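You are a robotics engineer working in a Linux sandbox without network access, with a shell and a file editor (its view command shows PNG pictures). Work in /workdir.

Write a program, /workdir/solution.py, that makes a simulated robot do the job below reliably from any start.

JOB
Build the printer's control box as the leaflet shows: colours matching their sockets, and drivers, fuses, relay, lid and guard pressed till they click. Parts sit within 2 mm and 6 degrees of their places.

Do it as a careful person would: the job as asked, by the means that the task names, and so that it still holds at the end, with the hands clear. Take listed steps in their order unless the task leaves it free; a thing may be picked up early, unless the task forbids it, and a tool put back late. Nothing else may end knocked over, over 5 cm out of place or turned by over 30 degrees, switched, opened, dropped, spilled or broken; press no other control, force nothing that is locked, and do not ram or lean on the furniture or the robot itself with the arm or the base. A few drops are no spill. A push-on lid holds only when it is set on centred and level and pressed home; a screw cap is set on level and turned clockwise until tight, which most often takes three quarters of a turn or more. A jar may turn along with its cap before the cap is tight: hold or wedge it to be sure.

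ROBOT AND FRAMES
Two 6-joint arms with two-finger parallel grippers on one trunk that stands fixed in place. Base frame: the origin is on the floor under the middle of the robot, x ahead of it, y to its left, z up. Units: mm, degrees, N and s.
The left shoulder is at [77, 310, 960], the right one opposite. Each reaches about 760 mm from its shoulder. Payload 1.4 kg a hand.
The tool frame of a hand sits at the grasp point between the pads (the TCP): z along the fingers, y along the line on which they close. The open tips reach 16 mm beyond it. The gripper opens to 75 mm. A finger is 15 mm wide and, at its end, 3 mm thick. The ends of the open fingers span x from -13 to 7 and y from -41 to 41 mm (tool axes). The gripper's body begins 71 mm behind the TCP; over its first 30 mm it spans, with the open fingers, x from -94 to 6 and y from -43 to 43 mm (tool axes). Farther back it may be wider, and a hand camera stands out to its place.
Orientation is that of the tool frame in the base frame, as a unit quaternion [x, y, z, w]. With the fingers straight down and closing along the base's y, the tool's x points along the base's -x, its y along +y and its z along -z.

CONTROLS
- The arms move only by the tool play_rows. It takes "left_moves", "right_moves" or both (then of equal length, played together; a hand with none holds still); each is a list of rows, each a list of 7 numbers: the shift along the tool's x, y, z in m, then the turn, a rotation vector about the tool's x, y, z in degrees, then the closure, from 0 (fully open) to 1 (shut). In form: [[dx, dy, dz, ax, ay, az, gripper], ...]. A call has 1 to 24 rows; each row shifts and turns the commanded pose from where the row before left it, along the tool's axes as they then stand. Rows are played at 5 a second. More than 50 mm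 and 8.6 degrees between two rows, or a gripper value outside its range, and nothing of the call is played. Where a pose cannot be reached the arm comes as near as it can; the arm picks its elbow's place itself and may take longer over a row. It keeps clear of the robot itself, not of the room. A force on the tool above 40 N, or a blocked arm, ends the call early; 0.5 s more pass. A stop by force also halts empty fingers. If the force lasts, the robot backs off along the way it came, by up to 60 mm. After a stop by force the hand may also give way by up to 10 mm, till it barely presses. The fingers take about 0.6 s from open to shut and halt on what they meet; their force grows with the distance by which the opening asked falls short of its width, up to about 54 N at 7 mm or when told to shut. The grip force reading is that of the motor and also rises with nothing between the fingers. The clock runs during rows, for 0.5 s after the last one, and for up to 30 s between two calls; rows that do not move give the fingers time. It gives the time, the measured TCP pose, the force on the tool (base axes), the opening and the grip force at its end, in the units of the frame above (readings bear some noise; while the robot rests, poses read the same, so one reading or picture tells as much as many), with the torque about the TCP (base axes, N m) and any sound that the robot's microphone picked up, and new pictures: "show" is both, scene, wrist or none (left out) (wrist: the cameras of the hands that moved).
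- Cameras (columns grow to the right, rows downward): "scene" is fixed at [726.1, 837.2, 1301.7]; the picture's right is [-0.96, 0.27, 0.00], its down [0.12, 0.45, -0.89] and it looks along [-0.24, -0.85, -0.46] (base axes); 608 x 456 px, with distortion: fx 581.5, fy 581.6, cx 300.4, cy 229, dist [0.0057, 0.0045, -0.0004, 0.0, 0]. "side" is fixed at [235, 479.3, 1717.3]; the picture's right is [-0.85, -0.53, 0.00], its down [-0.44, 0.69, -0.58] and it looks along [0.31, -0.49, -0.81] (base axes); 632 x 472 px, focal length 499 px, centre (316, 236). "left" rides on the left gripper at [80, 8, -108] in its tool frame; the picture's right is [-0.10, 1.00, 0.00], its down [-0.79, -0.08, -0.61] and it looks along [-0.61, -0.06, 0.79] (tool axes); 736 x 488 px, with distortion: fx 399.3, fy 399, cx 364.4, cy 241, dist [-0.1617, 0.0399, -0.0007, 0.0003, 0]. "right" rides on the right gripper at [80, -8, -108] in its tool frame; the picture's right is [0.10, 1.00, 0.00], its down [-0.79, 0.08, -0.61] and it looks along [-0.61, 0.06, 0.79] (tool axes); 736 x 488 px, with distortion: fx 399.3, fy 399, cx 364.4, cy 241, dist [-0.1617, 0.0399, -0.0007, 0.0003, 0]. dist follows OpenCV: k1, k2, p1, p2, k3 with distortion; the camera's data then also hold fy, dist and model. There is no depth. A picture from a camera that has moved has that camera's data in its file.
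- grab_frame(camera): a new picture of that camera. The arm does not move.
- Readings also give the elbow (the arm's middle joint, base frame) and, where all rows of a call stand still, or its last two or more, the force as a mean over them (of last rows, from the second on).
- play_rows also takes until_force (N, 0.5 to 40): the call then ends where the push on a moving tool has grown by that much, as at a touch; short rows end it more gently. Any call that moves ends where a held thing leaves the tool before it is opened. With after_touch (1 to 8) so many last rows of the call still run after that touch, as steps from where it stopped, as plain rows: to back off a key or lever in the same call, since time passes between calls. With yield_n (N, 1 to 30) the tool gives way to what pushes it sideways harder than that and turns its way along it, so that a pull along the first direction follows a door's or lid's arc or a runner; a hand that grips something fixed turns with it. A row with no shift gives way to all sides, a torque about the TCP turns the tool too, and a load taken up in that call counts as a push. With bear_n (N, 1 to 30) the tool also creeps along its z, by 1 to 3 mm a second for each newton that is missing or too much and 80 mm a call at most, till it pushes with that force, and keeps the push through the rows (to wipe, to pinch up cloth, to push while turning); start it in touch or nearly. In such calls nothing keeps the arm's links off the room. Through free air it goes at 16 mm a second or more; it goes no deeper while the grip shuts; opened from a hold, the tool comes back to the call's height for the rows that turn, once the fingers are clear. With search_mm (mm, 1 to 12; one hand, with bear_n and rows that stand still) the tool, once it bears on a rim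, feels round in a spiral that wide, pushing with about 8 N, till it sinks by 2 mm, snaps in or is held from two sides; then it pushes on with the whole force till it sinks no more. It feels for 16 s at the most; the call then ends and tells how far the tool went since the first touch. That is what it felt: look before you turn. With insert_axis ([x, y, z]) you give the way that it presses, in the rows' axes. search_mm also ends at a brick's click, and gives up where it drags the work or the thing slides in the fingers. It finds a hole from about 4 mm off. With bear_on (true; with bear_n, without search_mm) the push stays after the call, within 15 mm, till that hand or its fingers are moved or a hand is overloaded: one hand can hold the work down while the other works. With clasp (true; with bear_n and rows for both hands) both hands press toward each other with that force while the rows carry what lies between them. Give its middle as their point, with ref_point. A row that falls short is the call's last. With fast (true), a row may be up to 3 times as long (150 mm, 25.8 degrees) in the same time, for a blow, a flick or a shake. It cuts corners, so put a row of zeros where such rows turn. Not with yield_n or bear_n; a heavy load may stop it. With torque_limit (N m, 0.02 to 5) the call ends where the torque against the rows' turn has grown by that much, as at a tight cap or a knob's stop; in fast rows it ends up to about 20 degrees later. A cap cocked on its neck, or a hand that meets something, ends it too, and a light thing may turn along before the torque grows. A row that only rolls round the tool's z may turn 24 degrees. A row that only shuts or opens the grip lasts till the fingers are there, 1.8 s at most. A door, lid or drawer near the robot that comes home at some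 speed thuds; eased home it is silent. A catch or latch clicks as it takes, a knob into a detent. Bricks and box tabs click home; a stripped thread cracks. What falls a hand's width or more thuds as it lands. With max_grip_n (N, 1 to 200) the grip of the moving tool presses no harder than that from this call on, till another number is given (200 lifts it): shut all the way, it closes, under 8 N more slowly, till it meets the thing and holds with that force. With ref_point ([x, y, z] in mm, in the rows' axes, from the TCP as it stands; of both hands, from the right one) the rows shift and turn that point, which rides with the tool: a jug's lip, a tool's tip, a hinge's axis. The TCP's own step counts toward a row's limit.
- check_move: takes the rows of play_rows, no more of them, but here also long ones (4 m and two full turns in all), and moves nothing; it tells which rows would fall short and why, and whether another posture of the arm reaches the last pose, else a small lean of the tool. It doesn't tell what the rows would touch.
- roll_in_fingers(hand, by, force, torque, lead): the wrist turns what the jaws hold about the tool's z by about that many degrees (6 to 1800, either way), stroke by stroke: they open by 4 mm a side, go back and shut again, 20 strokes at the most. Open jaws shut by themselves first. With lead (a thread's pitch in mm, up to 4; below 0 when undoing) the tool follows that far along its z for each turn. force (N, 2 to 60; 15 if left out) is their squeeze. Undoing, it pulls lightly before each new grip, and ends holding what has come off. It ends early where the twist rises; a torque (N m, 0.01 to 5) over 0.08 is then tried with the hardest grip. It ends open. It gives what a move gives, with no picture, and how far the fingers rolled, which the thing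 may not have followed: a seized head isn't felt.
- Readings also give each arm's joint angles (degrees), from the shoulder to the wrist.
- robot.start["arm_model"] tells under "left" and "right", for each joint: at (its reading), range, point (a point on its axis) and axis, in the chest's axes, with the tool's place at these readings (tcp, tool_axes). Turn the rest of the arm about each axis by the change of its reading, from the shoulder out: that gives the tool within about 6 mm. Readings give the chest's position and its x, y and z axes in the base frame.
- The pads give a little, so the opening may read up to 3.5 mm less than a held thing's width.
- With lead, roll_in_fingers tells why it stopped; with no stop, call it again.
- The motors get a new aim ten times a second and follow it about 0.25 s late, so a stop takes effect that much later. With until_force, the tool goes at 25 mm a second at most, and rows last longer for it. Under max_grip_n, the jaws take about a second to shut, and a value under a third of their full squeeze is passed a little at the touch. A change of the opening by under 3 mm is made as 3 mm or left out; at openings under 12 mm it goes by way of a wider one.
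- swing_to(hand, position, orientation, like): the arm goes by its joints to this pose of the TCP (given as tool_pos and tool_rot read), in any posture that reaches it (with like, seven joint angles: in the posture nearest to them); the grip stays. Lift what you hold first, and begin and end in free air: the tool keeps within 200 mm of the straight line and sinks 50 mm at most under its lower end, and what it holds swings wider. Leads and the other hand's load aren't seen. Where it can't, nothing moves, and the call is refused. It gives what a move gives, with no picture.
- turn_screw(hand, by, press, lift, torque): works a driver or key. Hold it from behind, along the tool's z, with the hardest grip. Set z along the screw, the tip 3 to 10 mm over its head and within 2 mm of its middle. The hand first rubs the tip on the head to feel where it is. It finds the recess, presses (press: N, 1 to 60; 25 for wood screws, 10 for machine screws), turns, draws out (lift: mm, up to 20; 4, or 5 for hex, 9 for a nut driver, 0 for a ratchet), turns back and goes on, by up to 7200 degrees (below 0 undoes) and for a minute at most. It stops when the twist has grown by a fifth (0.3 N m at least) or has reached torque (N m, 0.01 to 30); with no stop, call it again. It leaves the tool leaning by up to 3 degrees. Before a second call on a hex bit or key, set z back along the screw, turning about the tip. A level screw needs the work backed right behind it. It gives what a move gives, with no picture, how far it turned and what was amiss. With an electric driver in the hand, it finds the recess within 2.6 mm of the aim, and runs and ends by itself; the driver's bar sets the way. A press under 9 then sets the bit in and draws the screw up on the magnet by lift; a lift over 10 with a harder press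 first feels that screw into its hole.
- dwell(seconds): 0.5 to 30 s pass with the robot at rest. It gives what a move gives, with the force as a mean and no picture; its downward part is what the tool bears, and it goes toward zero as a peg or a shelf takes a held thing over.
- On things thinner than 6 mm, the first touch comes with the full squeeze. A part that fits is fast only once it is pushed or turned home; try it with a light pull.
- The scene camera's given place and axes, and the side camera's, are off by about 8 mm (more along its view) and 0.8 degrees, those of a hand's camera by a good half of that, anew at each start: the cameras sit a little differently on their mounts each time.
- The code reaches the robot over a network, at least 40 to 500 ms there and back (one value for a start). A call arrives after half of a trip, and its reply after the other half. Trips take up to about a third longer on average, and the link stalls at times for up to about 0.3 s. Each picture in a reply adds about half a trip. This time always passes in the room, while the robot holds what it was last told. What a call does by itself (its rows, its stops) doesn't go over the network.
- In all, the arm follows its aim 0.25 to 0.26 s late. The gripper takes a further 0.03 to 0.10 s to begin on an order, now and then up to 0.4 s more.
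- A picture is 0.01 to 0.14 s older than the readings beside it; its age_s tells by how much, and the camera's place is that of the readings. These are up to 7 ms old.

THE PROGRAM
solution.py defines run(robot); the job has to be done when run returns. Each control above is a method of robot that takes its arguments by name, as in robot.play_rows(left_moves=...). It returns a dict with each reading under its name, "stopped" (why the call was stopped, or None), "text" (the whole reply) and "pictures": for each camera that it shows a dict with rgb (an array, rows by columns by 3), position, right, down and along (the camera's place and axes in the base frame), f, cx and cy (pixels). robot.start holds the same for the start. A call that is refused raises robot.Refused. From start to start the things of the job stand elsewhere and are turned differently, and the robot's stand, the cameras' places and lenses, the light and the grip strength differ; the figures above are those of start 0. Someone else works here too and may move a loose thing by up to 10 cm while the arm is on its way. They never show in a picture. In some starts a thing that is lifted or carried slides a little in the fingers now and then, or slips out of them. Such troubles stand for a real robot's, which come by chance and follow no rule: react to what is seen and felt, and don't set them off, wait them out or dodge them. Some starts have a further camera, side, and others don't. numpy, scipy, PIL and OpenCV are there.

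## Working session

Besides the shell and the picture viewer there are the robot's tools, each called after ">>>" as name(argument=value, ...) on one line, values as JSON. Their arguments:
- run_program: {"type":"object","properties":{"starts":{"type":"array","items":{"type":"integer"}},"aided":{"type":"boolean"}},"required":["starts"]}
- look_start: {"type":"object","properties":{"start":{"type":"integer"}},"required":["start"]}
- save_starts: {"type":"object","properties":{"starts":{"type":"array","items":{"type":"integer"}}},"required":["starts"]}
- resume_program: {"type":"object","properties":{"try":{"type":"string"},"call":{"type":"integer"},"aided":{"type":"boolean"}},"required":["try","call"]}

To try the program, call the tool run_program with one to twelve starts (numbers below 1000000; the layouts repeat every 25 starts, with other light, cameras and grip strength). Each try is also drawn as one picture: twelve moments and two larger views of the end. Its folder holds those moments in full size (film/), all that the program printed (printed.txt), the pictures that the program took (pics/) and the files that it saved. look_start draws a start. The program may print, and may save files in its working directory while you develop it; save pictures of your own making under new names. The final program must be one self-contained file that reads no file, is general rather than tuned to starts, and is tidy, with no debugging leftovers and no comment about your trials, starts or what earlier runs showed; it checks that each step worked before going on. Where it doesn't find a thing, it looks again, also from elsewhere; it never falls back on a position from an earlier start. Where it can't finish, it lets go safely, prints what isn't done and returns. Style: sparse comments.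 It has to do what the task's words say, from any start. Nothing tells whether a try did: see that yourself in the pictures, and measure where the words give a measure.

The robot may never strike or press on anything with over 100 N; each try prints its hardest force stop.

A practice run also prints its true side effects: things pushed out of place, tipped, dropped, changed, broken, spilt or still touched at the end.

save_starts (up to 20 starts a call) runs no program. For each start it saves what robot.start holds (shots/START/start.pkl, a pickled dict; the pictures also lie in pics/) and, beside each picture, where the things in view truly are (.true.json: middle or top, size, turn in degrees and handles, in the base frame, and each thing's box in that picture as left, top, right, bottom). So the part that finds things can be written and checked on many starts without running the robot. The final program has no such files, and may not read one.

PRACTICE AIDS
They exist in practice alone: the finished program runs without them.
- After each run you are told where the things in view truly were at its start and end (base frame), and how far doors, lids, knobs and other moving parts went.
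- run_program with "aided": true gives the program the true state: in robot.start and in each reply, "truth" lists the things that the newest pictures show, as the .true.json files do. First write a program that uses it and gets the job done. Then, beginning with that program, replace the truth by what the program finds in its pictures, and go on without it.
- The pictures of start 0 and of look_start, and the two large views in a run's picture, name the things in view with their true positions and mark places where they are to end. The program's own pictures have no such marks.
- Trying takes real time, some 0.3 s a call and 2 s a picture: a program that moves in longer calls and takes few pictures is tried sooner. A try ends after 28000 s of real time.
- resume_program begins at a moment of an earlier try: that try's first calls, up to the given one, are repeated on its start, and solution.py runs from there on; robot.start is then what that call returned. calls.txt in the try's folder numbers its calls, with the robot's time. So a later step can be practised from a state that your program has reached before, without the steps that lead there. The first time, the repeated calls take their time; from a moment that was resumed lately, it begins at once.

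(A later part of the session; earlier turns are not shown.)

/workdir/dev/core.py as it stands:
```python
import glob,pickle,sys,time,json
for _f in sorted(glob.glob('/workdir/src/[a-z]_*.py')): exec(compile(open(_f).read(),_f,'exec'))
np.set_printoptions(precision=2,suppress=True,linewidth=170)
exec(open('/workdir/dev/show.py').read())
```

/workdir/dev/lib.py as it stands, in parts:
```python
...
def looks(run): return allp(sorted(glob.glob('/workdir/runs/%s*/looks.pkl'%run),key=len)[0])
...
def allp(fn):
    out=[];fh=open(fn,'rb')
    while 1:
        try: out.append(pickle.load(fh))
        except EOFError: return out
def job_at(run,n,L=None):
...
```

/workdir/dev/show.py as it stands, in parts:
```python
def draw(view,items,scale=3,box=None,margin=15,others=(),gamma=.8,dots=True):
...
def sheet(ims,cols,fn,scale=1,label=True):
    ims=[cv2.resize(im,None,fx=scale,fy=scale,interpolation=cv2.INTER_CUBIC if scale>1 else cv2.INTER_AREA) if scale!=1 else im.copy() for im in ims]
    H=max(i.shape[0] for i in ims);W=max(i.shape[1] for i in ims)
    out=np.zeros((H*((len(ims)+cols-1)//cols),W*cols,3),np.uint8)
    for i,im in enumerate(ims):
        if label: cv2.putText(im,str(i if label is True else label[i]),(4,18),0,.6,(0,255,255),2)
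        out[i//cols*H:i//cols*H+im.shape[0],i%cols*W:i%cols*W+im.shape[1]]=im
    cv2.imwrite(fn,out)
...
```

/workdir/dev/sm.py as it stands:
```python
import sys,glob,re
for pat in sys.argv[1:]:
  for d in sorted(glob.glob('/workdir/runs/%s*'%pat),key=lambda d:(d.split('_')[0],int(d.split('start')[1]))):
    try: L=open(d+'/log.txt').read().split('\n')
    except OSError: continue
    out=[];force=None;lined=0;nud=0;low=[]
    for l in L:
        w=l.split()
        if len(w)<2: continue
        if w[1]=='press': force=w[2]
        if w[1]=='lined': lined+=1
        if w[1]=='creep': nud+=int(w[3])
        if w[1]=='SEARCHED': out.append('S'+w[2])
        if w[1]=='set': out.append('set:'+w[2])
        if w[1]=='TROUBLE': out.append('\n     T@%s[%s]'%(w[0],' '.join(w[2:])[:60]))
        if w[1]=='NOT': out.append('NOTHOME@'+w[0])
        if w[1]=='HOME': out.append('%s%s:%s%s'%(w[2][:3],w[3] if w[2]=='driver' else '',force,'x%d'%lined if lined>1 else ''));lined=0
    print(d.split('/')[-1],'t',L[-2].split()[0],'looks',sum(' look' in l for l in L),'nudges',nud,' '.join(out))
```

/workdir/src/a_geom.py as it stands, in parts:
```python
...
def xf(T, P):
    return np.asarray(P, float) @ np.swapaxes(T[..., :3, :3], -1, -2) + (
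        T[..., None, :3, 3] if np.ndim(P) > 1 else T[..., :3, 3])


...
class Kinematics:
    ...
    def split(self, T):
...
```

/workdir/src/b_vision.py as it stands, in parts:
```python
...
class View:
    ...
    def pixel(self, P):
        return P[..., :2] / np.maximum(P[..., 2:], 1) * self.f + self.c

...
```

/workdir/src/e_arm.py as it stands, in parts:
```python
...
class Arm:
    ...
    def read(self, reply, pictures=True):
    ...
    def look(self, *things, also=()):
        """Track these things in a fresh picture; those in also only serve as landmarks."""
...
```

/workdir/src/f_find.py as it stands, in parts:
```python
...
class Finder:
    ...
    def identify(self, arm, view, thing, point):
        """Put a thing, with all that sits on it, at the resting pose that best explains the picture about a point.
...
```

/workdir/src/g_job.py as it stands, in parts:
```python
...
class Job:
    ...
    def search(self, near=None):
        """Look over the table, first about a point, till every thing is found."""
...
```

>>> run_program(starts=[0,5,8,9,10,11,12,13])

```text
start 0: the program ran to its end; ended at 949 s after 410 calls; force stops 0; side effects: none; picture: runs/027_start0/film.png
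truly, at the start (base frame, mm): controller case middle [602.0, -50.0, 761.0], turned -179.0 degrees; main board middle [539.0, 133.0, 765.0], turned -90.0 degrees; case fan middle [564.0, -421.0, 759.0], turned -38.0 degrees; stepper driver middle [505.0, 274.0, 765.0], turned -90.0 degrees; stepper driver middle [505.0, 232.0, 765.0], turned -90.0 degrees; stepper driver middle [570.0, 273.0, 765.0], turned -90.0 degrees; stepper driver middle [570.0, 231.0, 765.0], turned -90.0 degrees; blade fuse middle [505.0, 321.0, 764.0], turned -90.0 degrees; blade fuse middle [570.0, 321.0, 764.0], turned -90.0 degrees; relay middle [524.0, -511.0, 758.0], turned -102.0 degrees; case lid middle [529.0, -210.0, 781.0], turned -91.0 degrees; fan guard middle [560.0, -313.0, 758.0], turned -135.0 degrees; lid tray middle [524.0, -288.0, 754.0], turned -91.0 degrees; board tray middle [535.0, 211.0, 755.0], turned -90.0 degrees
truly, at the end (base frame, mm): controller case middle [473.0, -31.0, 761.0], turned -91.0 degrees; main board middle [474.0, -31.0, 772.0], turned -91.0 degrees; case fan middle [473.0, -31.0, 811.0], turned -91.0 degrees; stepper driver middle [495.0, -44.0, 776.0], turned -91.0 degrees; stepper driver middle [495.0, 4.0, 776.0], turned -91.0 degrees; stepper driver middle [494.0, -68.0, 776.0], turned -91.0 degrees; stepper driver middle [495.0, -20.0, 776.0], turned -91.0 degrees; blade fuse middle [455.0, 7.0, 774.0], turned -91.0 degrees; blade fuse middle [454.0, -11.0, 774.0], turned -91.0 degrees; case lid middle [473.0, -31.0, 795.0], turned -91.0 degrees; fan guard middle [473.0, -31.0, 821.0], turned 179.0 degrees; lid tray middle [524.0, -288.0, 754.0], turned -91.0 degrees; board tray middle [535.0, 211.0, 755.0], turned -90.0 degrees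; red lead middle [533.0, -570.0, 752.0]; green lead middle [533.0, -638.0, 752.0]; battery cell middle [660.0, 440.0, 759.0], turned 0.0 degrees
truly, parts that move: brass insert slides from 0 (shut) to 3 (open) mm: 0 at the start, 0 to 0 on the way, 0 at the end
The control box is built.
t 949.3

start 5: the program ran to its end; ended at 1068 s after 453 calls; force stops 0; side effects: none; picture: runs/027_start5/film.png
truly, at the start (base frame, mm): controller case middle [404.0, 60.0, 761.0], turned 55.0 degrees; main board middle [422.0, 254.0, 765.0], turned -85.0 degrees; case fan middle [386.0, -328.0, 759.0], turned -93.0 degrees; stepper driver middle [375.0, 390.0, 765.0], turned -85.0 degrees; stepper driver middle [378.0, 349.0, 765.0], turned -85.0 degrees; stepper driver middle [439.0, 396.0, 765.0], turned -85.0 degrees; stepper driver middle [443.0, 355.0, 765.0], turned -85.0 degrees; blade fuse middle [370.0, 438.0, 764.0], turned -85.0 degrees; blade fuse middle [435.0, 444.0, 764.0], turned -85.0 degrees; relay middle [457.0, -401.0, 758.0], turned -171.0 degrees; case lid middle [377.0, -192.0, 781.0], turned -60.0 degrees; fan guard middle [450.0, -328.0, 758.0], turned -68.0 degrees; board tray middle [410.0, 331.0, 755.0], turned -85.0 degrees; lid tray middle [405.0, -209.0, 754.0], turned -89.0 degrees; brass insert middle [580.0, 390.0, 772.0], slid to 0.0 (shut 0.0, open 3.0); sensor block middle [580.0, 390.0, 761.0], turned -82.0 degrees
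truly, at the end (base frame, mm): controller case middle [357.0, 50.0, 761.0], turned -99.0 degrees; main board middle [357.0, 50.0, 772.0], turned -99.0 degrees; case fan middle [357.0, 50.0, 811.0], turned -98.0 degrees; stepper driver middle [379.0, 59.0, 776.0], turned -99.0 degrees; stepper driver middle [372.0, 12.0, 776.0], turned -98.0 degrees; stepper driver middle [383.0, 83.0, 776.0], turned -99.0 degrees; stepper driver middle [376.0, 35.0, 776.0], turned -99.0 degrees; blade fuse middle [342.0, 91.0, 774.0], turned -98.0 degrees; blade fuse middle [340.0, 73.0, 774.0], turned -99.0 degrees; relay middle [332.0, 22.0, 776.0], turned 82.0 degrees; case lid middle [357.0, 50.0, 795.0], turned -99.0 degrees; fan guard middle [357.0, 50.0, 821.0], turned -9.0 degrees; board tray middle [410.0, 331.0, 755.0], turned -85.0 degrees; red lead middle [433.0, -470.0, 752.0]; green lead middle [433.0, -538.0, 752.0]; lid tray middle [405.0, -209.0, 754.0], turned -89.0 degrees
truly, parts that move: brass insert slides from 0 (shut) to 3 (open) mm: 0 at the start, 0 to 0 on the way, 0 at the end; test fan turns from 0 (shut) to 360 (open) degrees: 0 at the start, 0 to 0 on the way, 0 at the end
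Again with the relay: the relay is not where it was.
The control box is built.
t 1067.7

start 8: the program ran to its end; ended at 1189 s after 436 calls; force stops 0; side effects: none; picture: runs/027_start8/film.png
truly, at the start (base frame, mm): controller case middle [598.0, -17.0, 761.0], turned -77.0 degrees; main board middle [522.0, 191.0, 765.0], turned -94.0 degrees; case fan middle [484.0, -334.0, 759.0], turned -87.0 degrees; stepper driver middle [497.0, 333.0, 765.0], turned -94.0 degrees; stepper driver middle [494.0, 291.0, 765.0], turned -94.0 degrees; stepper driver middle [562.0, 328.0, 765.0], turned -94.0 degrees; stepper driver middle [559.0, 287.0, 765.0], turned -94.0 degrees; blade fuse middle [500.0, 380.0, 764.0], turned -94.0 degrees; blade fuse middle [565.0, 376.0, 764.0], turned -94.0 degrees; relay middle [600.0, -385.0, 762.0], turned 130.0 degrees; case lid middle [543.0, -237.0, 781.0], turned 13.0 degrees; fan guard middle [494.0, -418.0, 758.0], turned -56.0 degrees; lid tray middle [521.0, -294.0, 754.0], turned -87.0 degrees; board tray middle [523.0, 269.0, 755.0], turned -94.0 degrees
truly, at the end (base frame, mm): controller case middle [464.0, 24.0, 761.0], turned -90.0 degrees; main board middle [464.0, 24.0, 772.0], turned -90.0 degrees; case fan middle [464.0, 24.0, 811.0], turned -90.0 degrees; stepper driver middle [485.0, 60.0, 776.0], turned -90.0 degrees; stepper driver middle [485.0, 12.0, 776.0], turned -90.0 degrees; stepper driver middle [485.0, 36.0, 776.0], turned -90.0 degrees; stepper driver middle [485.0, -12.0, 776.0], turned -90.0 degrees; blade fuse middle [444.0, 62.0, 774.0], turned -90.0 degrees; blade fuse middle [444.0, 44.0, 774.0], turned -90.0 degrees; relay middle [444.0, -8.0,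 776.0], turned -90.0 degrees; case lid middle [464.0, 24.0, 795.0], turned 90.0 degrees; fan guard middle [464.0, 24.0, 821.0], turned -90.0 degrees; lid tray middle [521.0, -294.0, 754.0], turned -87.0 degrees; board tray middle [524.0, 270.0, 755.0], turned -94.0 degrees; red lead middle [533.0, -520.0, 752.0]; green lead middle [533.0, -588.0, 752.0]
truly, parts that move: brass insert slides from 0 (shut) to 3 (open) mm: 0 at the start, 0 to 0 on the way, 0 at the end
Again with the relay: the board is not where it was.
The control box is built.
t 1188.6

start 9: the program ran to its end; ended at 1077 s after 443 calls; force stops 0; side effects: none; picture: runs/027_start9/film.png
truly, at the start (base frame, mm): controller case middle [513.0, 6.0, 761.0], turned -15.0 degrees; main board middle [486.0, 196.0, 765.0], turned -89.0 degrees; case fan middle [518.0, -448.0, 755.0], turned 1.0 degrees; stepper driver middle [449.0, 335.0, 765.0], turned -89.0 degrees; stepper driver middle [449.0, 293.0, 765.0], turned -89.0 degrees; stepper driver middle [514.0, 336.0, 765.0], turned -89.0 degrees; stepper driver middle [514.0, 294.0, 765.0], turned -89.0 degrees; blade fuse middle [448.0, 383.0, 764.0], turned -89.0 degrees; blade fuse middle [513.0, 384.0, 764.0], turned -89.0 degrees; relay middle [484.0, -386.0, 762.0], turned 73.0 degrees; case lid middle [470.0, -163.0, 781.0], turned -92.0 degrees; fan guard middle [413.0, -375.0, 758.0], turned -27.0 degrees; lid tray middle [463.0, -241.0, 754.0], turned -92.0 degrees; board tray middle [480.0, 274.0, 755.0], turned -89.0 degrees; battery cell middle [610.0, 490.0, 759.0], turned 0.0 degrees; battery cell middle [620.0, 525.0, 759.0], turned 0.0 degrees
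truly, at the end (base frame, mm): controller case middle [411.0, 38.0, 761.0], turned -89.0 degrees; main board middle [410.0, 38.0, 772.0], turned -89.0 degrees; case fan middle [410.0, 38.0, 811.0], turned 1.0 degrees; stepper driver middle [431.0, 74.0, 776.0], turned -89.0 degrees; stepper driver middle [431.0, 50.0, 776.0], turned -89.0 degrees; stepper driver middle [432.0, 3.0, 776.0], turned -88.0 degrees; stepper driver middle [431.0, 27.0, 776.0], turned -89.0 degrees; blade fuse middle [389.0, 76.0, 774.0], turned -89.0 degrees; blade fuse middle [390.0, 58.0, 774.0], turned -89.0 degrees; relay middle [391.0, 6.0, 776.0], turned -89.0 degrees; case lid middle [411.0, 38.0, 795.0], turned -89.0 degrees; fan guard middle [411.0, 38.0, 821.0], turned -89.0 degrees; red lead middle [483.0, -520.0, 752.0]; board tray middle [479.0, 274.0, 755.0], turned -89.0 degrees; lid tray middle [463.0, -241.0, 754.0], turned -92.0 degrees; green lead middle [483.0, -588.0, 752.0]
truly, parts that move: brass insert slides from 0 (shut) to 3 (open) mm: 0 at the start, 0 to 0 on the way, 0 at the end
The control box is built.
t 1077.2

start 10: the program ran to its end; ended at 1038 s after 408 calls; force stops 0; side effects: none; picture: runs/027_start10/film.png
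truly, at the start (base frame, mm): controller case middle [485.0, -49.0, 761.0], turned 7.0 degrees; main board middle [456.0, 143.0, 765.0], turned -89.0 degrees; case fan middle [433.0, -363.0, 759.0], turned 46.0 degrees; stepper driver middle [419.0, 283.0, 765.0], turned -89.0 degrees; stepper driver middle [420.0, 241.0, 765.0], turned -89.0 degrees; stepper driver middle [484.0, 284.0, 765.0], turned -89.0 degrees; stepper driver middle [485.0, 242.0, 765.0], turned -89.0 degrees; blade fuse middle [418.0, 330.0, 764.0], turned -89.0 degrees; blade fuse middle [483.0, 331.0, 764.0], turned -89.0 degrees; relay middle [591.0, -366.0, 758.0], turned 159.0 degrees; case lid middle [424.0, -235.0, 781.0], turned 103.0 degrees; fan guard middle [515.0, -350.0, 758.0], turned 149.0 degrees; board tray middle [450.0, 221.0, 755.0], turned -89.0 degrees; lid tray middle [451.0, -325.0, 754.0], turned -89.0 degrees; red lead middle [483.0, -570.0, 752.0]; green lead middle [483.0, -638.0, 752.0]
truly, at the end (base frame, mm): controller case middle [393.0, -19.0, 761.0], turned -89.0 degrees; main board middle [393.0, -20.0, 772.0], turned -89.0 degrees; case fan middle [393.0, -19.0, 811.0], turned 91.0 degrees; stepper driver middle [415.0, -55.0, 776.0], turned -88.0 degrees; stepper driver middle [414.0, -31.0, 776.0], turned -89.0 degrees; stepper driver middle [414.0, -7.0, 776.0], turned -89.0 degrees; stepper driver middle [413.0, 17.0, 776.0], turned -89.0 degrees; blade fuse middle [372.0, 18.0, 774.0], turned -88.0 degrees; blade fuse middle [372.0, 0.0, 774.0], turned -89.0 degrees; relay middle [374.0, -52.0, 776.0], turned -89.0 degrees; case lid middle [393.0, -19.0, 795.0], turned 91.0 degrees; fan guard middle [393.0, -19.0, 821.0], turned -179.0 degrees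; lid tray middle [451.0, -325.0, 754.0], turned -89.0 degrees; board tray middle [450.0, 221.0, 755.0], turned -89.0 degrees; red lead middle [483.0, -570.0, 752.0]; green lead middle [483.0, -638.0, 752.0]
truly, parts that move: brass insert slides from 0 (shut) to 3 (open) mm: 0 at the start, 0 to 0 on the way, 0 at the end
Again with the lid: the lid is not where it was.
The control box is built.
t 1038.2

start 11: the program ran to its end; ended at 689 s after 161 calls; force stops 0; side effects: none; picture: runs/027_start11/film.png
truly, at the start (base frame, mm): controller case middle [457.0, 36.0, 761.0], turned -151.0 degrees; main board middle [466.0, 247.0, 765.0], turned -94.0 degrees; case fan middle [450.0, -318.0, 759.0], turned -32.0 degrees; stepper driver middle [442.0, 389.0, 765.0], turned -94.0 degrees; stepper driver middle [439.0, 348.0, 765.0], turned -94.0 degrees; stepper driver middle [507.0, 384.0, 765.0], turned -94.0 degrees; stepper driver middle [503.0, 343.0, 765.0], turned -94.0 degrees; blade fuse middle [445.0, 437.0, 764.0], turned -94.0 degrees; blade fuse middle [510.0, 432.0, 764.0], turned -94.0 degrees; relay middle [546.0, -375.0, 762.0], turned 132.0 degrees; case lid middle [433.0, -141.0, 781.0], turned -41.0 degrees; fan guard middle [512.0, -272.0, 758.0], turned -87.0 degrees; lid tray middle [470.0, -237.0, 754.0], turned -87.0 degrees; board tray middle [467.0, 325.0, 755.0], turned -94.0 degrees
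truly, at the end (base frame, mm): controller case middle [457.0, 36.0, 761.0], turned -151.0 degrees; main board middle [466.0, 247.0, 765.0], turned -94.0 degrees; case fan middle [450.0, -318.0, 759.0], turned -32.0 degrees; stepper driver middle [442.0, 389.0, 765.0], turned -94.0 degrees; stepper driver middle [439.0, 348.0, 765.0], turned -94.0 degrees; stepper driver middle [507.0, 384.0, 765.0], turned -94.0 degrees; stepper driver middle [503.0, 343.0, 765.0], turned -94.0 degrees; blade fuse middle [445.0, 437.0, 764.0], turned -94.0 degrees; blade fuse middle [510.0, 432.0, 764.0], turned -94.0 degrees; relay middle [546.0, -375.0, 762.0], turned 132.0 degrees; case lid middle [433.0, -141.0, 781.0], turned -41.0 degrees; fan guard middle [512.0, -272.0, 758.0], turned -87.0 degrees; red lead middle [483.0, -470.0, 752.0]; board tray middle [467.0, 325.0, 755.0], turned -94.0 degrees; green lead middle [483.0, -538.0, 752.0]; lid tray middle [470.0, -237.0, 754.0], turned -87.0 degrees
truly, parts that move: brass insert slides from 0 (shut) to 3 (open) mm: 0 at the start, 0 to 0 on the way, 0 at the end; test fan turns from 0 (shut) to 360 (open) degrees: 0 at the start, 0 to 0 on the way, 0 at the end
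Stopped: not found: relay, fan.
Not done: board, driver 1, driver 2, driver 3, driver 4, red fuse, yellow fuse, relay, lid, fan, guard
t 688.9

start 12: the program ran to its end; ended at 1058 s after 325 calls; force stops 0; side effects: none; picture: runs/027_start12/film.png
truly, at the start (base frame, mm): controller case middle [526.0, -32.0, 761.0], turned 159.0 degrees; main board middle [412.0, 206.0, 765.0], turned -96.0 degrees; case fan middle [435.0, -322.0, 759.0], turned -110.0 degrees; stepper driver middle [390.0, 348.0, 765.0], turned -96.0 degrees; stepper driver middle [386.0, 307.0, 765.0], turned -96.0 degrees; stepper driver middle [455.0, 342.0, 765.0], turned -96.0 degrees; stepper driver middle [451.0, 300.0, 765.0], turned -96.0 degrees; blade fuse middle [395.0, 396.0, 764.0], turned -96.0 degrees; blade fuse middle [460.0, 390.0, 764.0], turned -96.0 degrees; relay middle [472.0, -422.0, 762.0], turned -6.0 degrees; case lid middle [417.0, -209.0, 781.0], turned -88.0 degrees; fan guard middle [396.0, -421.0, 758.0], turned -169.0 degrees; lid tray middle [416.0, -287.0, 754.0], turned -88.0 degrees; board tray middle [414.0, 284.0, 755.0], turned -96.0 degrees; battery cell middle [560.0, 490.0, 759.0], turned 0.0 degrees; battery cell middle [570.0, 525.0, 759.0], turned 0.0 degrees
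truly, at the end (base frame, mm): controller case middle [367.0, -13.0, 761.0], turned -97.0 degrees; main board middle [367.0, -13.0, 772.0], turned -97.0 degrees; case fan middle [435.0, -322.0, 759.0], turned -110.0 degrees; stepper driver middle [389.0, -3.0, 776.0], turned -97.0 degrees; stepper driver middle [383.0, -51.0, 776.0], turned -96.0 degrees; stepper driver middle [392.0, 20.0, 776.0], turned -97.0 degrees; stepper driver middle [386.0, -27.0, 776.0], turned -96.0 degrees; blade fuse middle [463.0, 193.0, 757.0], turned 48.0 degrees; blade fuse middle [462.0, 400.0, 764.0], turned -95.0 degrees; relay middle [472.0, -422.0, 762.0], turned -6.0 degrees; case lid middle [417.0, -209.0, 781.0], turned -88.0 degrees; fan guard middle [396.0, -421.0, 758.0], turned -169.0 degrees; lid tray middle [416.0, -287.0, 754.0], turned -88.0 degrees; board tray middle [418.0, 293.0, 755.0], turned -95.0 degrees; red lead middle [433.0, -520.0, 752.0]; green lead middle [433.0, -588.0, 752.0]
truly, parts that move: brass insert slides from 0 (shut) to 3 (open) mm: 0 at the start, 0 to 0 on the way, 0 at the end; test fan turns from 0 (shut) to 360 (open) degrees: 0 at the start, 0 to 0 on the way, 0 at the end; cell charger test button slides from 0 (shut) to 3 (open) mm: -0 at the start, -0 to -0 on the way, -0 at the end
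Again with the red fuse: the red fuse is not where it was.
Again with the red fuse: the red fuse is not where it was.
Again with the red fuse: the red fuse is not where it was.
Again with the red fuse: the left arm was stopped: out of reach.
Again with the red fuse: the left arm was stopped: out of reach.
Again with the red fuse: the red fuse is not where it was.
Again with the red fuse: the red fuse is not where it was.
Again with the red fuse: the red fuse is not where it was.
Stopped: too many mishaps with the red fuse.
Not done: red fuse, yellow fuse, relay, lid, fan, guard
t 1057.6

start 13: the program ran to its end; ended at 643 s after 255 calls; force stops 0; side effects: none; picture: runs/027_start13/film.png
truly, at the start (base frame, mm): controller case middle [519.0, -11.0, 761.0], turned -16.0 degrees; main board middle [466.0, 160.0, 765.0], turned -89.0 degrees; case fan middle [468.0, -369.0, 759.0], turned -43.0 degrees; stepper driver middle [429.0, 299.0, 765.0], turned -89.0 degrees; stepper driver middle [430.0, 257.0, 765.0], turned -89.0 degrees; stepper driver middle [494.0, 300.0, 765.0], turned -89.0 degrees; stepper driver middle [495.0, 258.0, 765.0], turned -89.0 degrees; blade fuse middle [429.0, 347.0, 764.0], turned -89.0 degrees; blade fuse middle [494.0, 348.0, 764.0], turned -89.0 degrees; relay middle [429.0, -422.0, 762.0], turned 131.0 degrees; case lid middle [483.0, -171.0, 781.0], turned -176.0 degrees; fan guard middle [505.0, -308.0, 758.0], turned -91.0 degrees; board tray middle [460.0, 238.0, 755.0], turned -89.0 degrees; lid tray middle [465.0, -270.0, 754.0], turned -91.0 degrees; brass insert middle [630.0, 340.0, 772.0], slid to 0.0 (shut 0.0, open 3.0); sensor block middle [630.0, 340.0, 761.0], turned -82.0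 degrees
truly, at the end (base frame, mm): controller case middle [404.0, 3.0, 761.0], turned -90.0 degrees; main board middle [404.0, 3.0, 772.0], turned -90.0 degrees; case fan middle [468.0, -369.0, 759.0], turned -43.0 degrees; stepper driver middle [425.0, -9.0, 776.0], turned -90.0 degrees; stepper driver middle [425.0, 15.0, 776.0], turned -90.0 degrees; stepper driver middle [425.0, -33.0, 776.0], turned -90.0 degrees; stepper driver middle [425.0, 39.0, 776.0], turned -90.0 degrees; blade fuse middle [384.0, 41.0, 774.0], turned -90.0 degrees; blade fuse middle [384.0, 23.0, 774.0], turned -90.0 degrees; relay middle [429.0, -422.0, 762.0], turned 131.0 degrees; case lid middle [483.0, -171.0, 781.0], turned -176.0 degrees; fan guard middle [505.0, -308.0, 758.0], turned -91.0 degrees; lid tray middle [465.0, -270.0, 754.0], turned -91.0 degrees; red lead middle [483.0, -520.0, 752.0]; board tray middle [460.0, 238.0, 755.0], turned -89.0 degrees; green lead middle [483.0, -588.0, 752.0]
truly, parts that move: brass insert slides from 0 (shut) to 3 (open) mm: 0 at the start, 0 to 0 on the way, 0 at the end
Again with the relay: the right arm was stopped: out of reach.
Again with the relay: the right arm was stopped: out of reach.
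Again with the relay: the right arm was stopped: out of reach.
Again with the relay: the right arm was stopped: out of reach.
Again with the relay: the right arm was stopped: out of reach.
Again with the relay: the right arm was stopped: out of reach.
Again with the relay: the right arm was stopped: out of reach.
Again with the relay: the right arm was stopped: out of reach.
Stopped: too many mishaps with the relay.
Not done: relay, lid, fan, guard
t 643.2
```

```bash
cd /workdir; python dev/sm.py 027 | cut -c1-220; grep -E "ident (relay|fan|guard)|tray" runs/027_start11/log.txt | cut -c1-150 | head -40
```

```text
027_start0 t 942.4 looks 132 nudges 131 S168s set:case boa:2.5 dri1:15x2 dri2:18 dri3:15 dri4:15 red:15 yel:18 set:relay rel:18 lid:27 fan:3 gua:15
027_start5 t 1060.2 looks 148 nudges 136 S125s set:case boa:2.5 dri1:24 dri2:21 dri3:21 dri4:15 red:15x2 yel:21 set:relay 
     T@727.2[the relay is not where it was] S10s set:relay set:relay rel:21 lid:15 fan:4 gua:18
027_start8 t 1180.7 looks 148 nudges 146 S204s set:case boa:2.5 dri1:15 dri2:15 dri3:15 dri4:15 red:18 yel:15 set:relay set:relay 
     T@915.8[the board is not where it was] S19s rel:21 lid:15 fan:3 gua:7
027_start9 t 1069.5 looks 132 nudges 137 S158s set:case boa:2.5 dri1:18 dri2:18 dri3:21 dri4:15 red:18 yel:15 set:relay rel:24 lid:15x2 fan:2.5x4 gua:11
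027_start10 t 1030.7 looks 141 nudges 122 S166s set:case boa:2.5 dri1:15 dri2:18 dri3:15 dri4:18 red:15 yel:15 set:relay set:relay rel:21 
     T@840.2[the lid is not where it was] S8s lid:18 fan:4 gua:7
027_start11 t 684.0 looks 92 nudges 0 
027_start12 t 1048.4 looks 121 nudges 81 S226s set:case boa:2.5 dri1:18 dri2:21 dri3:15 dri4:15 
     T@640.6[the red fuse is not where it was] S14s 
     T@705.9[the red fuse is not where it was] S17s 
     T@778.0[the red fuse is not where it was] S15s 
     T@822.4[the left arm was stopped: out of reach] 
     T@827.5[the left arm was stopped: out of reach] 
     T@895.5[the red fuse is not where it was] S17s 
     T@983.1[the red fuse is not where it was] S17s 
     T@1048.4[the red fuse is not where it was]
027_start13 t 637.2 looks 81 nudges 67 S143s set:case boa:3 dri1:15 dri2:18 dri3:18 dri4:15 red:18 yel:15 
     T@605.4[the right arm was stopped: out of reach] 
     T@610.0[the right arm was stopped: out of reach] 
     T@614.5[the right arm was stopped: out of reach] 
     T@619.1[the right arm was stopped: out of reach] 
     T@623.7[the right arm was stopped: out of reach] 
     T@628.3[the right arm was stopped: out of reach] 
     T@632.9[the right arm was stopped: out of reach] 
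     T@637.2[the right arm was stopped: out of reach]
  12.4   tray [469. 333. 750.] 87
 115.7   tray [ 471. -235.  750.] 94
 139.4   ident relay [ 540. -381.  765.] None 0.51 c0.80 n148 s0  cpu 2.7
 145.5   ident relay [ 539. -381.  765.] None 0.46 c0.80 n147 s1  cpu 3.0
 152.6   ident fan [ 438. -323.  758.] None 0.44 c1.00 n200 s0  cpu 0.5
 156.6   ident fan [ 437. -323.  758.] None 0.47 c1.00 n199 s0  cpu 0.3
 172.2   ident fan [602. 379. 758.] None 0.29 c1.00 n180 s0  cpu 0.6
 176.2   ident fan [602. 378. 758.] None 0.28 c1.00 n180 s0  cpu 0.3
 188.0   ident guard [ 499. -278.  757.] lead 112 0.82 c1.00 n323 s3 yaw 92 up [-0. -0.  1.] cpu 0.6
 232.4   ident relay [ 500. -590.  765.] None 0.16 c0.14 n92 s0  cpu 2.8
 238.3   ident relay [ 481. -590.  765.] None 0.13 c0.23 n68 s0  cpu 3.0
 323.1   ident relay [ 531. -385.  765.] None 0.50 c0.80 n147 s0  cpu 2.6
 329.0   ident relay [ 531. -385.  765.] None 0.48 c0.81 n149 s0  cpu 2.9
 335.9   ident fan [ 435. -325.  758.] None 0.43 c1.00 n200 s0  cpu 0.6
 339.7   ident fan [ 435. -325.  758.] None 0.43 c1.00 n199 s0  cpu 0.3
 349.7   ident fan [ 534. -387.  758.] None 0.23 c1.00 n187 s0  cpu 0.6
 353.8   ident fan [ 534. -387.  758.] None 0.24 c1.00 n186 s0  cpu 0.3
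 367.6   ident relay [ 487. -627.  765.] None 0.16 c0.15 n124 s2  cpu 2.7
 373.4   ident relay [ 462. -627.  765.] None 0.23 c0.13 n123 s1  cpu 3.3
 379.9   ident relay [ 485. -591.  765.] None 0.17 c0.14 n92 s0  cpu 2.7
 385.8   ident relay [ 467. -590.  765.] None 0.21 c0.17 n82 s8  cpu 3.2
 494.5   ident fan [ 434. -325.  758.] None 0.41 c1.00 n200 s0  cpu 0.6
 498.6   ident fan [ 434. -325.  758.] None 0.45 c1.00 n199 s1  cpu 0.4
 508.6   ident relay [ 501. -594.  765.] None 0.16 c0.17 n82 s2  cpu 3.2
 514.9   ident relay [ 489. -596.  765.] None 0.21 c0.17 n82 s7  cpu 3.3
 522.6   ident relay [ 530. -386.  765.] None 0.47 c0.78 n148 s0  cpu 3.0
 529.0   ident relay [ 529. -385.  765.] None 0.41 c0.80 n148 s1  cpu 2.9
 540.5   ident relay [ 490. -594.  765.] None 0.19 c0.16 n81 s2  cpu 2.6
 546.4   ident relay [ 472. -591.  765.] None 0.15 c0.16 n82 s5  cpu 3.2
 558.6   ident fan [ 533. -388.  758.] None 0.27 c1.00 n184 s0  cpu 0.7
 562.9   ident fan [ 533. -387.  758.] None 0.22 c1.00 n186 s1  cpu 0.4
 615.9   ident relay [ 531. -386.  765.] None 0.47 c0.77 n149 s0  cpu 2.9
 622.1   ident relay [ 529. -385.  765.] None 0.46 c0.80 n147 s0  cpu 3.3
 634.1   ident fan [ 533. -387.  758.] None 0.28 c1.00 n178 s0  cpu 0.6
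 638.1   ident fan [ 533. -387.  758.] None 0.16 c1.00 n177 s0  cpu 0.3
```

```bash
cd /workdir && grep -A22 "HOME driver 4" runs/027_start12/log.txt | cut -c1-200; echo; grep -A12 "HOME yellow" runs/027_start13/log.txt | cut -c1-260
```

```text
 592.2 HOME driver 4 [ 0.04 -0.13 -0.06 -0.04 -0.11  0.02]
 592.2 PLAN red fuse left w 6.3 tilt 5 5 [-14.  33. 109.  31.  90. -16.] [42. 40. 93. 40. 93. 37.] to [340.  25. 763.] yaw 82 up 1.00 cpu 0.0
 601.4   look074 l red fuse 0.73,s1 n51
 605.0   look075 l red fuse 0.74,s0 n50
 608.5   look076 l red fuse 0.69,s1 n49
 610.8   creep True 1
 616.2   look077 l red fuse 0.72,s1 n25
 616.2  took red fuse 5.4 [-0.04  0.42  0.67  0.28  0.11  0.03]
 623.2   look078 l red fuse 0.66,s0 n25
 623.2       + board 0.52,s1/0.53,s1 n422
 627.3   look079 l red fuse 0.40,s0/0.47,s6/0.44,s1 n25
 627.3       + board 0.53,s3/0.53,s1 n366
 639.5   creep True 6
 640.6   look080 l red fuse NO 0.21,s0/0.28,s18/0.29,s1 n31
 640.6 TROUBLE the red fuse is not where it was
 640.6 PLAN red fuse left w 6.3 tilt 7 7 [42. 39. 91. 42. 94. 38.] [  2.  29. 115.  28.  89. -10.] to [381. 295. 754.] yaw 75 up 1.00 cpu 0.0
 649.7    >> ["stopped in row 11 (left hand): the force on the tool changed by as much as was asked; the commanded pose now lies on the row's line, as far along as the tool got"]
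 663.4   look081 l 
 667.5   look082 l 
 667.5   ident red fuse [386. 294. 764.] lead 11 0.72 c0.90 n60 s0 yaw -106 up [ 1.  -0.   0.1] cpu 2.0
 673.2   look083 l 
 673.2   ident red fuse [389. 290. 756.] lead 12 0.72 c0.91 n60 s0 yaw -105 up [ 1.  -0.   0.1] cpu 2.2
 673.2 SEARCHED 14s cpu 5

 593.5 HOME yellow fuse [ 0.03 -0.22  0.14  0.1   0.02 -0.01]
 593.5 PLAN relay None 2 cpu 0.0
 593.5 PLAN relay right w 19.0 tilt -17 57 [-16.  66.  53.  76.  95.  -7.] [ 63.  65.  65.  -4. 118.  23.] to [411. 248. 755.] yaw -150 up 0.97 cpu 0.6
 604.4    >> ['right hand out of reach, approached as far as the arm can: row 8 (row 8: joint 4 at its end (1 is at the shoulder); short by 23.0 mm and 3.0 degrees)']
 605.4 TROUBLE the right arm was stopped: out of reach
 607.3 PLAN relay None 2 cpu 0.0
 607.3 PLAN relay right w 19.0 tilt -17 57 [-15.  66.  53.  76.  95.  -7.] [ 37.  62.  68.  19.  39. -51.] to [441. 127. 756.] yaw -75 up 0.97 cpu 0.5
 609.0    >> ['right hand out of reach, approached as far as the arm can: row 2 (row 2: joint 4 at its end (1 is at the shoulder); short by 15.0 mm and 2.0 degrees)']
 610.0 TROUBLE the right arm was stopped: out of reach
 611.9 PLAN relay None 2 cpu 0.0
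 611.9 PLAN relay right w 19.0 tilt -17 57 [-15.  66.  53.  76.  95.  -7.] [-19.  25. 145. -24.  41. -46.] to [ 406. -302.  755.] yaw -135 up 0.97 cpu 0.5
 613.5    >> ['right hand out of reach, approached as far as the arm can: row 2 (row 2: joint 4 at its end (1 is at the shoulder); short by 7.0 mm and 1.0 degrees)']
 614.5 TROUBLE the right arm was stopped: out of reach
```

```bash
cd /workdir && rm -f v/a.png; grep -B1 -E "ident (relay \[ 540|fan \[ 438|fan \[ 437)" runs/027_start11/log.txt | cut -c1-100; python - <<'E'
exec(open('/workdir/dev/lib.py').read())
import re
ims=[]
L=looks('027_start11');n=None
todo=[]
for l in open('/workdir/runs/027_start11/log.txt'):
    m=re.search(r'look(\d+)',l)
    if m: n=int(m[1])
    m=re.search(r'ident (.*?) \[(.*?)\]',l)
    if m and float(l.split()[0]) in (139.4,145.5,156.6): todo.append((n,m[1],np.array(m[2].split(),float)))
for n,name,p in todo:
    j,a,v=job_at('027_start11',n,L);th=next(t for t in j.world.things if t.name==name)
    j.finder.identify(a,v,th,p);b=j.finder.best;u=v.pixel(xf(b.T,th.model.centre)).astype(int)
    box=[u[0]-55,u[1]-55,u[0]+55,u[1]+55]
    ims+=[draw(v,[],4,box),draw(v,[(th.model,b.T)],4,box)]
for n in (78,79,80):
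    ims.append(cv2.imread(f'/workdir/runs/027_start12/look{n:03d}.jpg')[250:690,370:810])
sheet(ims[0:6:2]+ims[1:6:2]+ims[6:],3,'/workdir/v/a.png')
E
```

```text
 139.4   look015 r 
 139.4   ident relay [ 540. -381.  765.] None 0.51 c0.80 n148 s0  cpu 2.7
--
 152.6   look017 r 
 152.6   ident fan [ 438. -323.  758.] None 0.44 c1.00 n200 s0  cpu 0.5
 156.6   look018 r 
 156.6   ident fan [ 437. -323.  758.] None 0.47 c1.00 n199 s0  cpu 0.3
```

View /workdir/v/a.png

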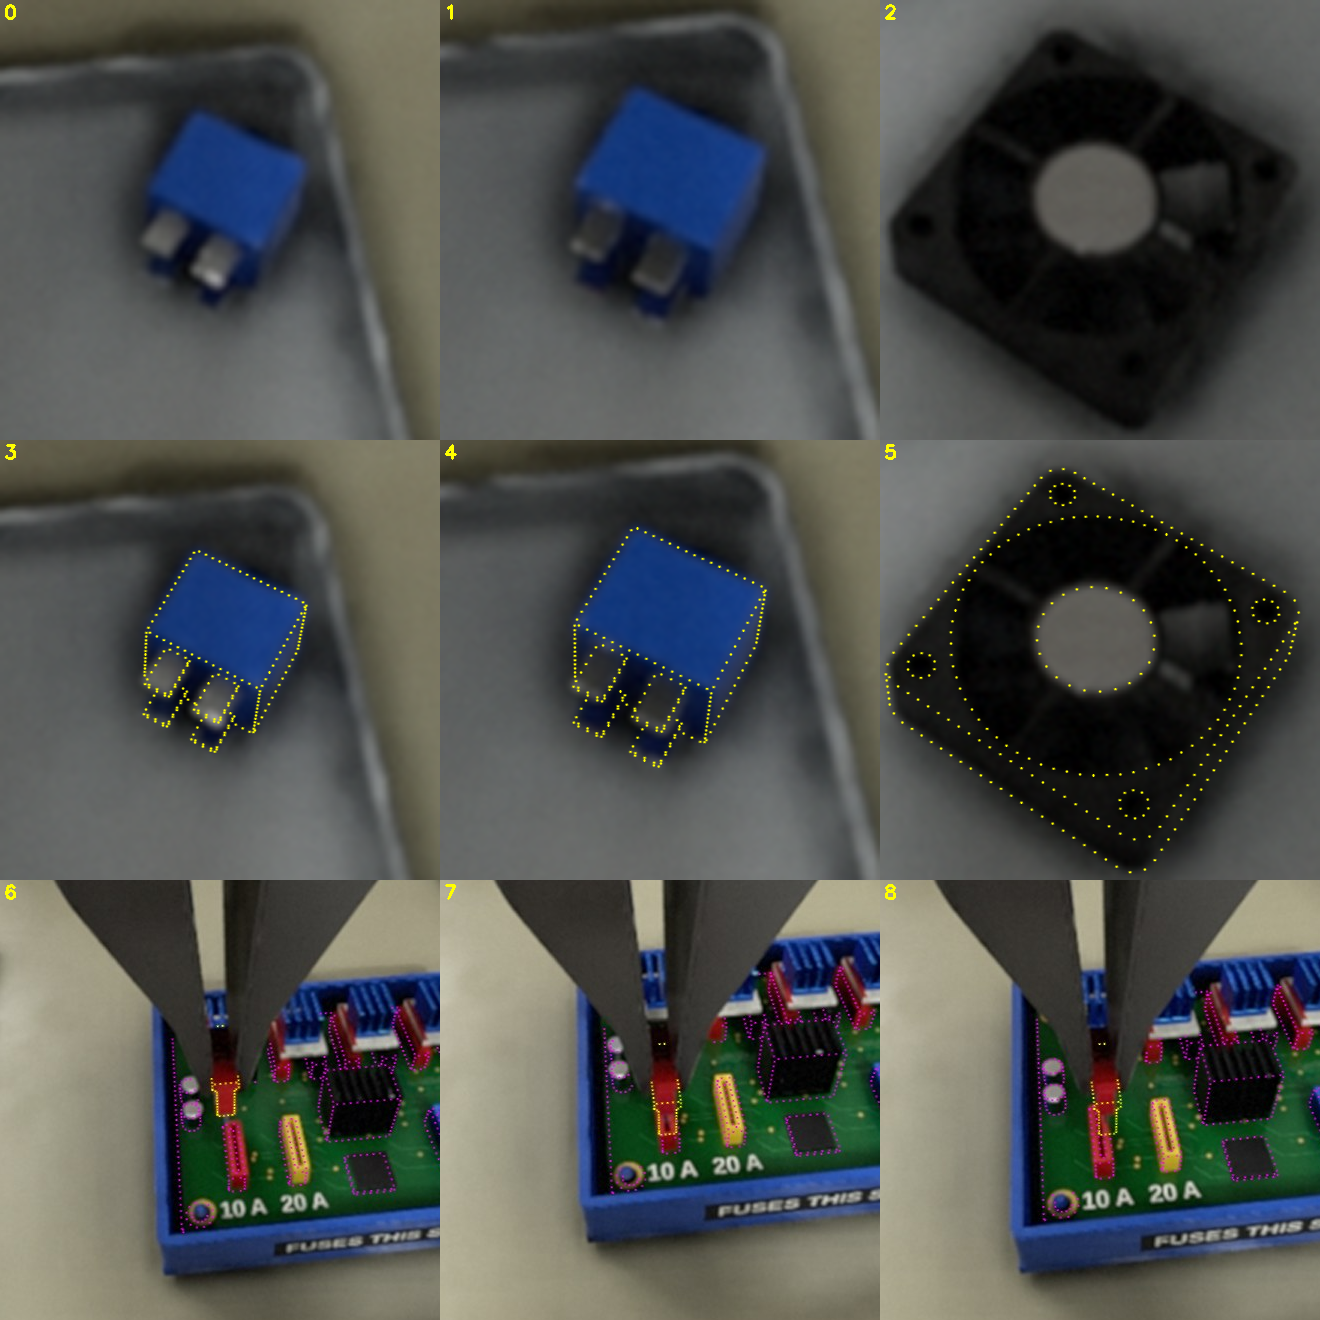

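```bash
cd /workdir && cat > dev/t34.py <<'E'
exec(open('/workdir/dev/lib.py').read())
def stats(rgb):
    g=rgb.astype(np.float32).mean(2)
    def grad(s):
        b=cv2.GaussianBlur(g,(0,0),s);return np.hypot(*np.gradient(b))
    a,b=grad(.6),grad(2)
    return g.mean(),np.percentile(g,90),np.percentile(a,30),np.percentile(a,99),np.percentile(a,99)/np.percentile(b,99)
for d in sorted(glob.glob('/workdir/runs/02[467]*/looks.pkl')):
    run=d.split('/')[-2]
    if run[:3]=='024' and run[-1] not in '136' or run[:3]=='026' and run[-1] in '058': continue
    L=allp(d)
    for h in('left','right'):
        S=np.array([stats(l['pic']['rgb']) for l in L if l['hand']==h][::4])
        print(run,h[0],S.mean(0).round(2),S.std(0).round(2))
E
python dev/t34.py
```

```text
024_start1 l [105.57 179.01   0.57  33.3    1.66] [18.7  21.69  0.06  4.93  0.06]
024_start1 r [ 97.18 157.4    0.77  40.49   1.85] [ 5.89 14.83  0.04  1.57  0.03]
024_start3 l [ 98.98 168.75   0.51  40.96   1.99] [14.4  18.18  0.05  4.4   0.1 ]
024_start3 r [ 86.58 141.04   0.57  38.5    2.07] [ 6.73 10.84  0.06  6.69  0.18]
024_start6 l [ 88.49 150.53   0.94  38.45   2.02] [17.6  22.29  0.06  5.39  0.12]
024_start6 r [ 82.41 141.9    0.52  34.88   1.86] [ 7.79 16.22  0.05  6.09  0.08]
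026_start2 l [ 91.77 152.32   0.49  35.48   1.83] [16.   20.87  0.04  3.2   0.06]
026_start2 r [ 86.44 146.02   0.54  41.81   2.02] [ 8.02 14.97  0.05  7.81  0.16]
026_start4 l [106.21 169.75   0.99  35.96   1.75] [19.1  22.1   0.05  3.84  0.07]
026_start4 r [113.99 188.91   0.97  57.27   2.16] [ 9.13 18.5   0.04  7.58  0.14]
026_start7 l [ 92.3  157.38   0.63  45.58   2.2 ] [13.41 18.83  0.06  7.15  0.11]
026_start7 r [ 81.11 137.69   1.21  30.82   1.71] [ 7.15 10.89  0.06  4.87  0.05]
027_start0 l [105.18 175.2    1.27  47.7    2.1 ] [16.31 17.81  0.07  4.18  0.09]
027_start0 r [ 81.27 138.38   0.48  37.97   1.96] [ 5.93 10.19  0.05  2.87  0.1 ]
027_start10 l [ 96.99 157.29   0.75  33.35   1.71] [15.75 19.86  0.06  2.63  0.08]
027_start10 r [ 81.47 144.98   0.77  38.67   1.92] [ 6.76 14.6   0.05  5.37  0.11]
027_start11 l [ 89.11 156.56   1.13  36.94   1.8 ] [ 8.7  12.06  0.04  2.14  0.05]
027_start11 r [ 68.8  108.29   0.54  26.35   1.67] [ 4.59 10.61  0.03  2.91  0.07]
027_start12 l [105.85 172.91   0.62  36.61   1.76] [13.88 21.1   0.08  6.72  0.11]
027_start12 r [ 69.69 114.     1.    31.36   1.93] [ 7.04 16.27  0.04  6.97  0.13]
027_start13 l [117.62 188.39   0.86  42.69   1.92] [19.7  23.93  0.06  4.4   0.1 ]
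027_start13 r [ 98.24 162.5    0.58  42.63   1.92] [ 1.18 12.63  0.04  2.39  0.07]
027_start5 l [113.79 179.26   0.61  39.46   1.88] [16.91 18.72  0.07  4.81  0.11]
027_start5 r [ 93.61 152.06   0.8   36.17   1.83] [ 6.88 19.04  0.06  6.44  0.09]
027_start8 l [ 91.79 153.53   1.1   31.49   1.68] [13.6  18.95  0.04  3.2   0.06]
027_start8 r [ 85.74 142.49   1.21  40.61   1.99] [ 8.88 16.74  0.05  6.98  0.1 ]
027_start9 l [115.63 183.28   0.65  42.88   1.96] [16.22 17.26  0.05  4.58  0.1 ]
027_start9 r [ 94.98 154.9    0.76  33.61   1.75] [ 8.45 17.64  0.04  5.46  0.1 ]
```

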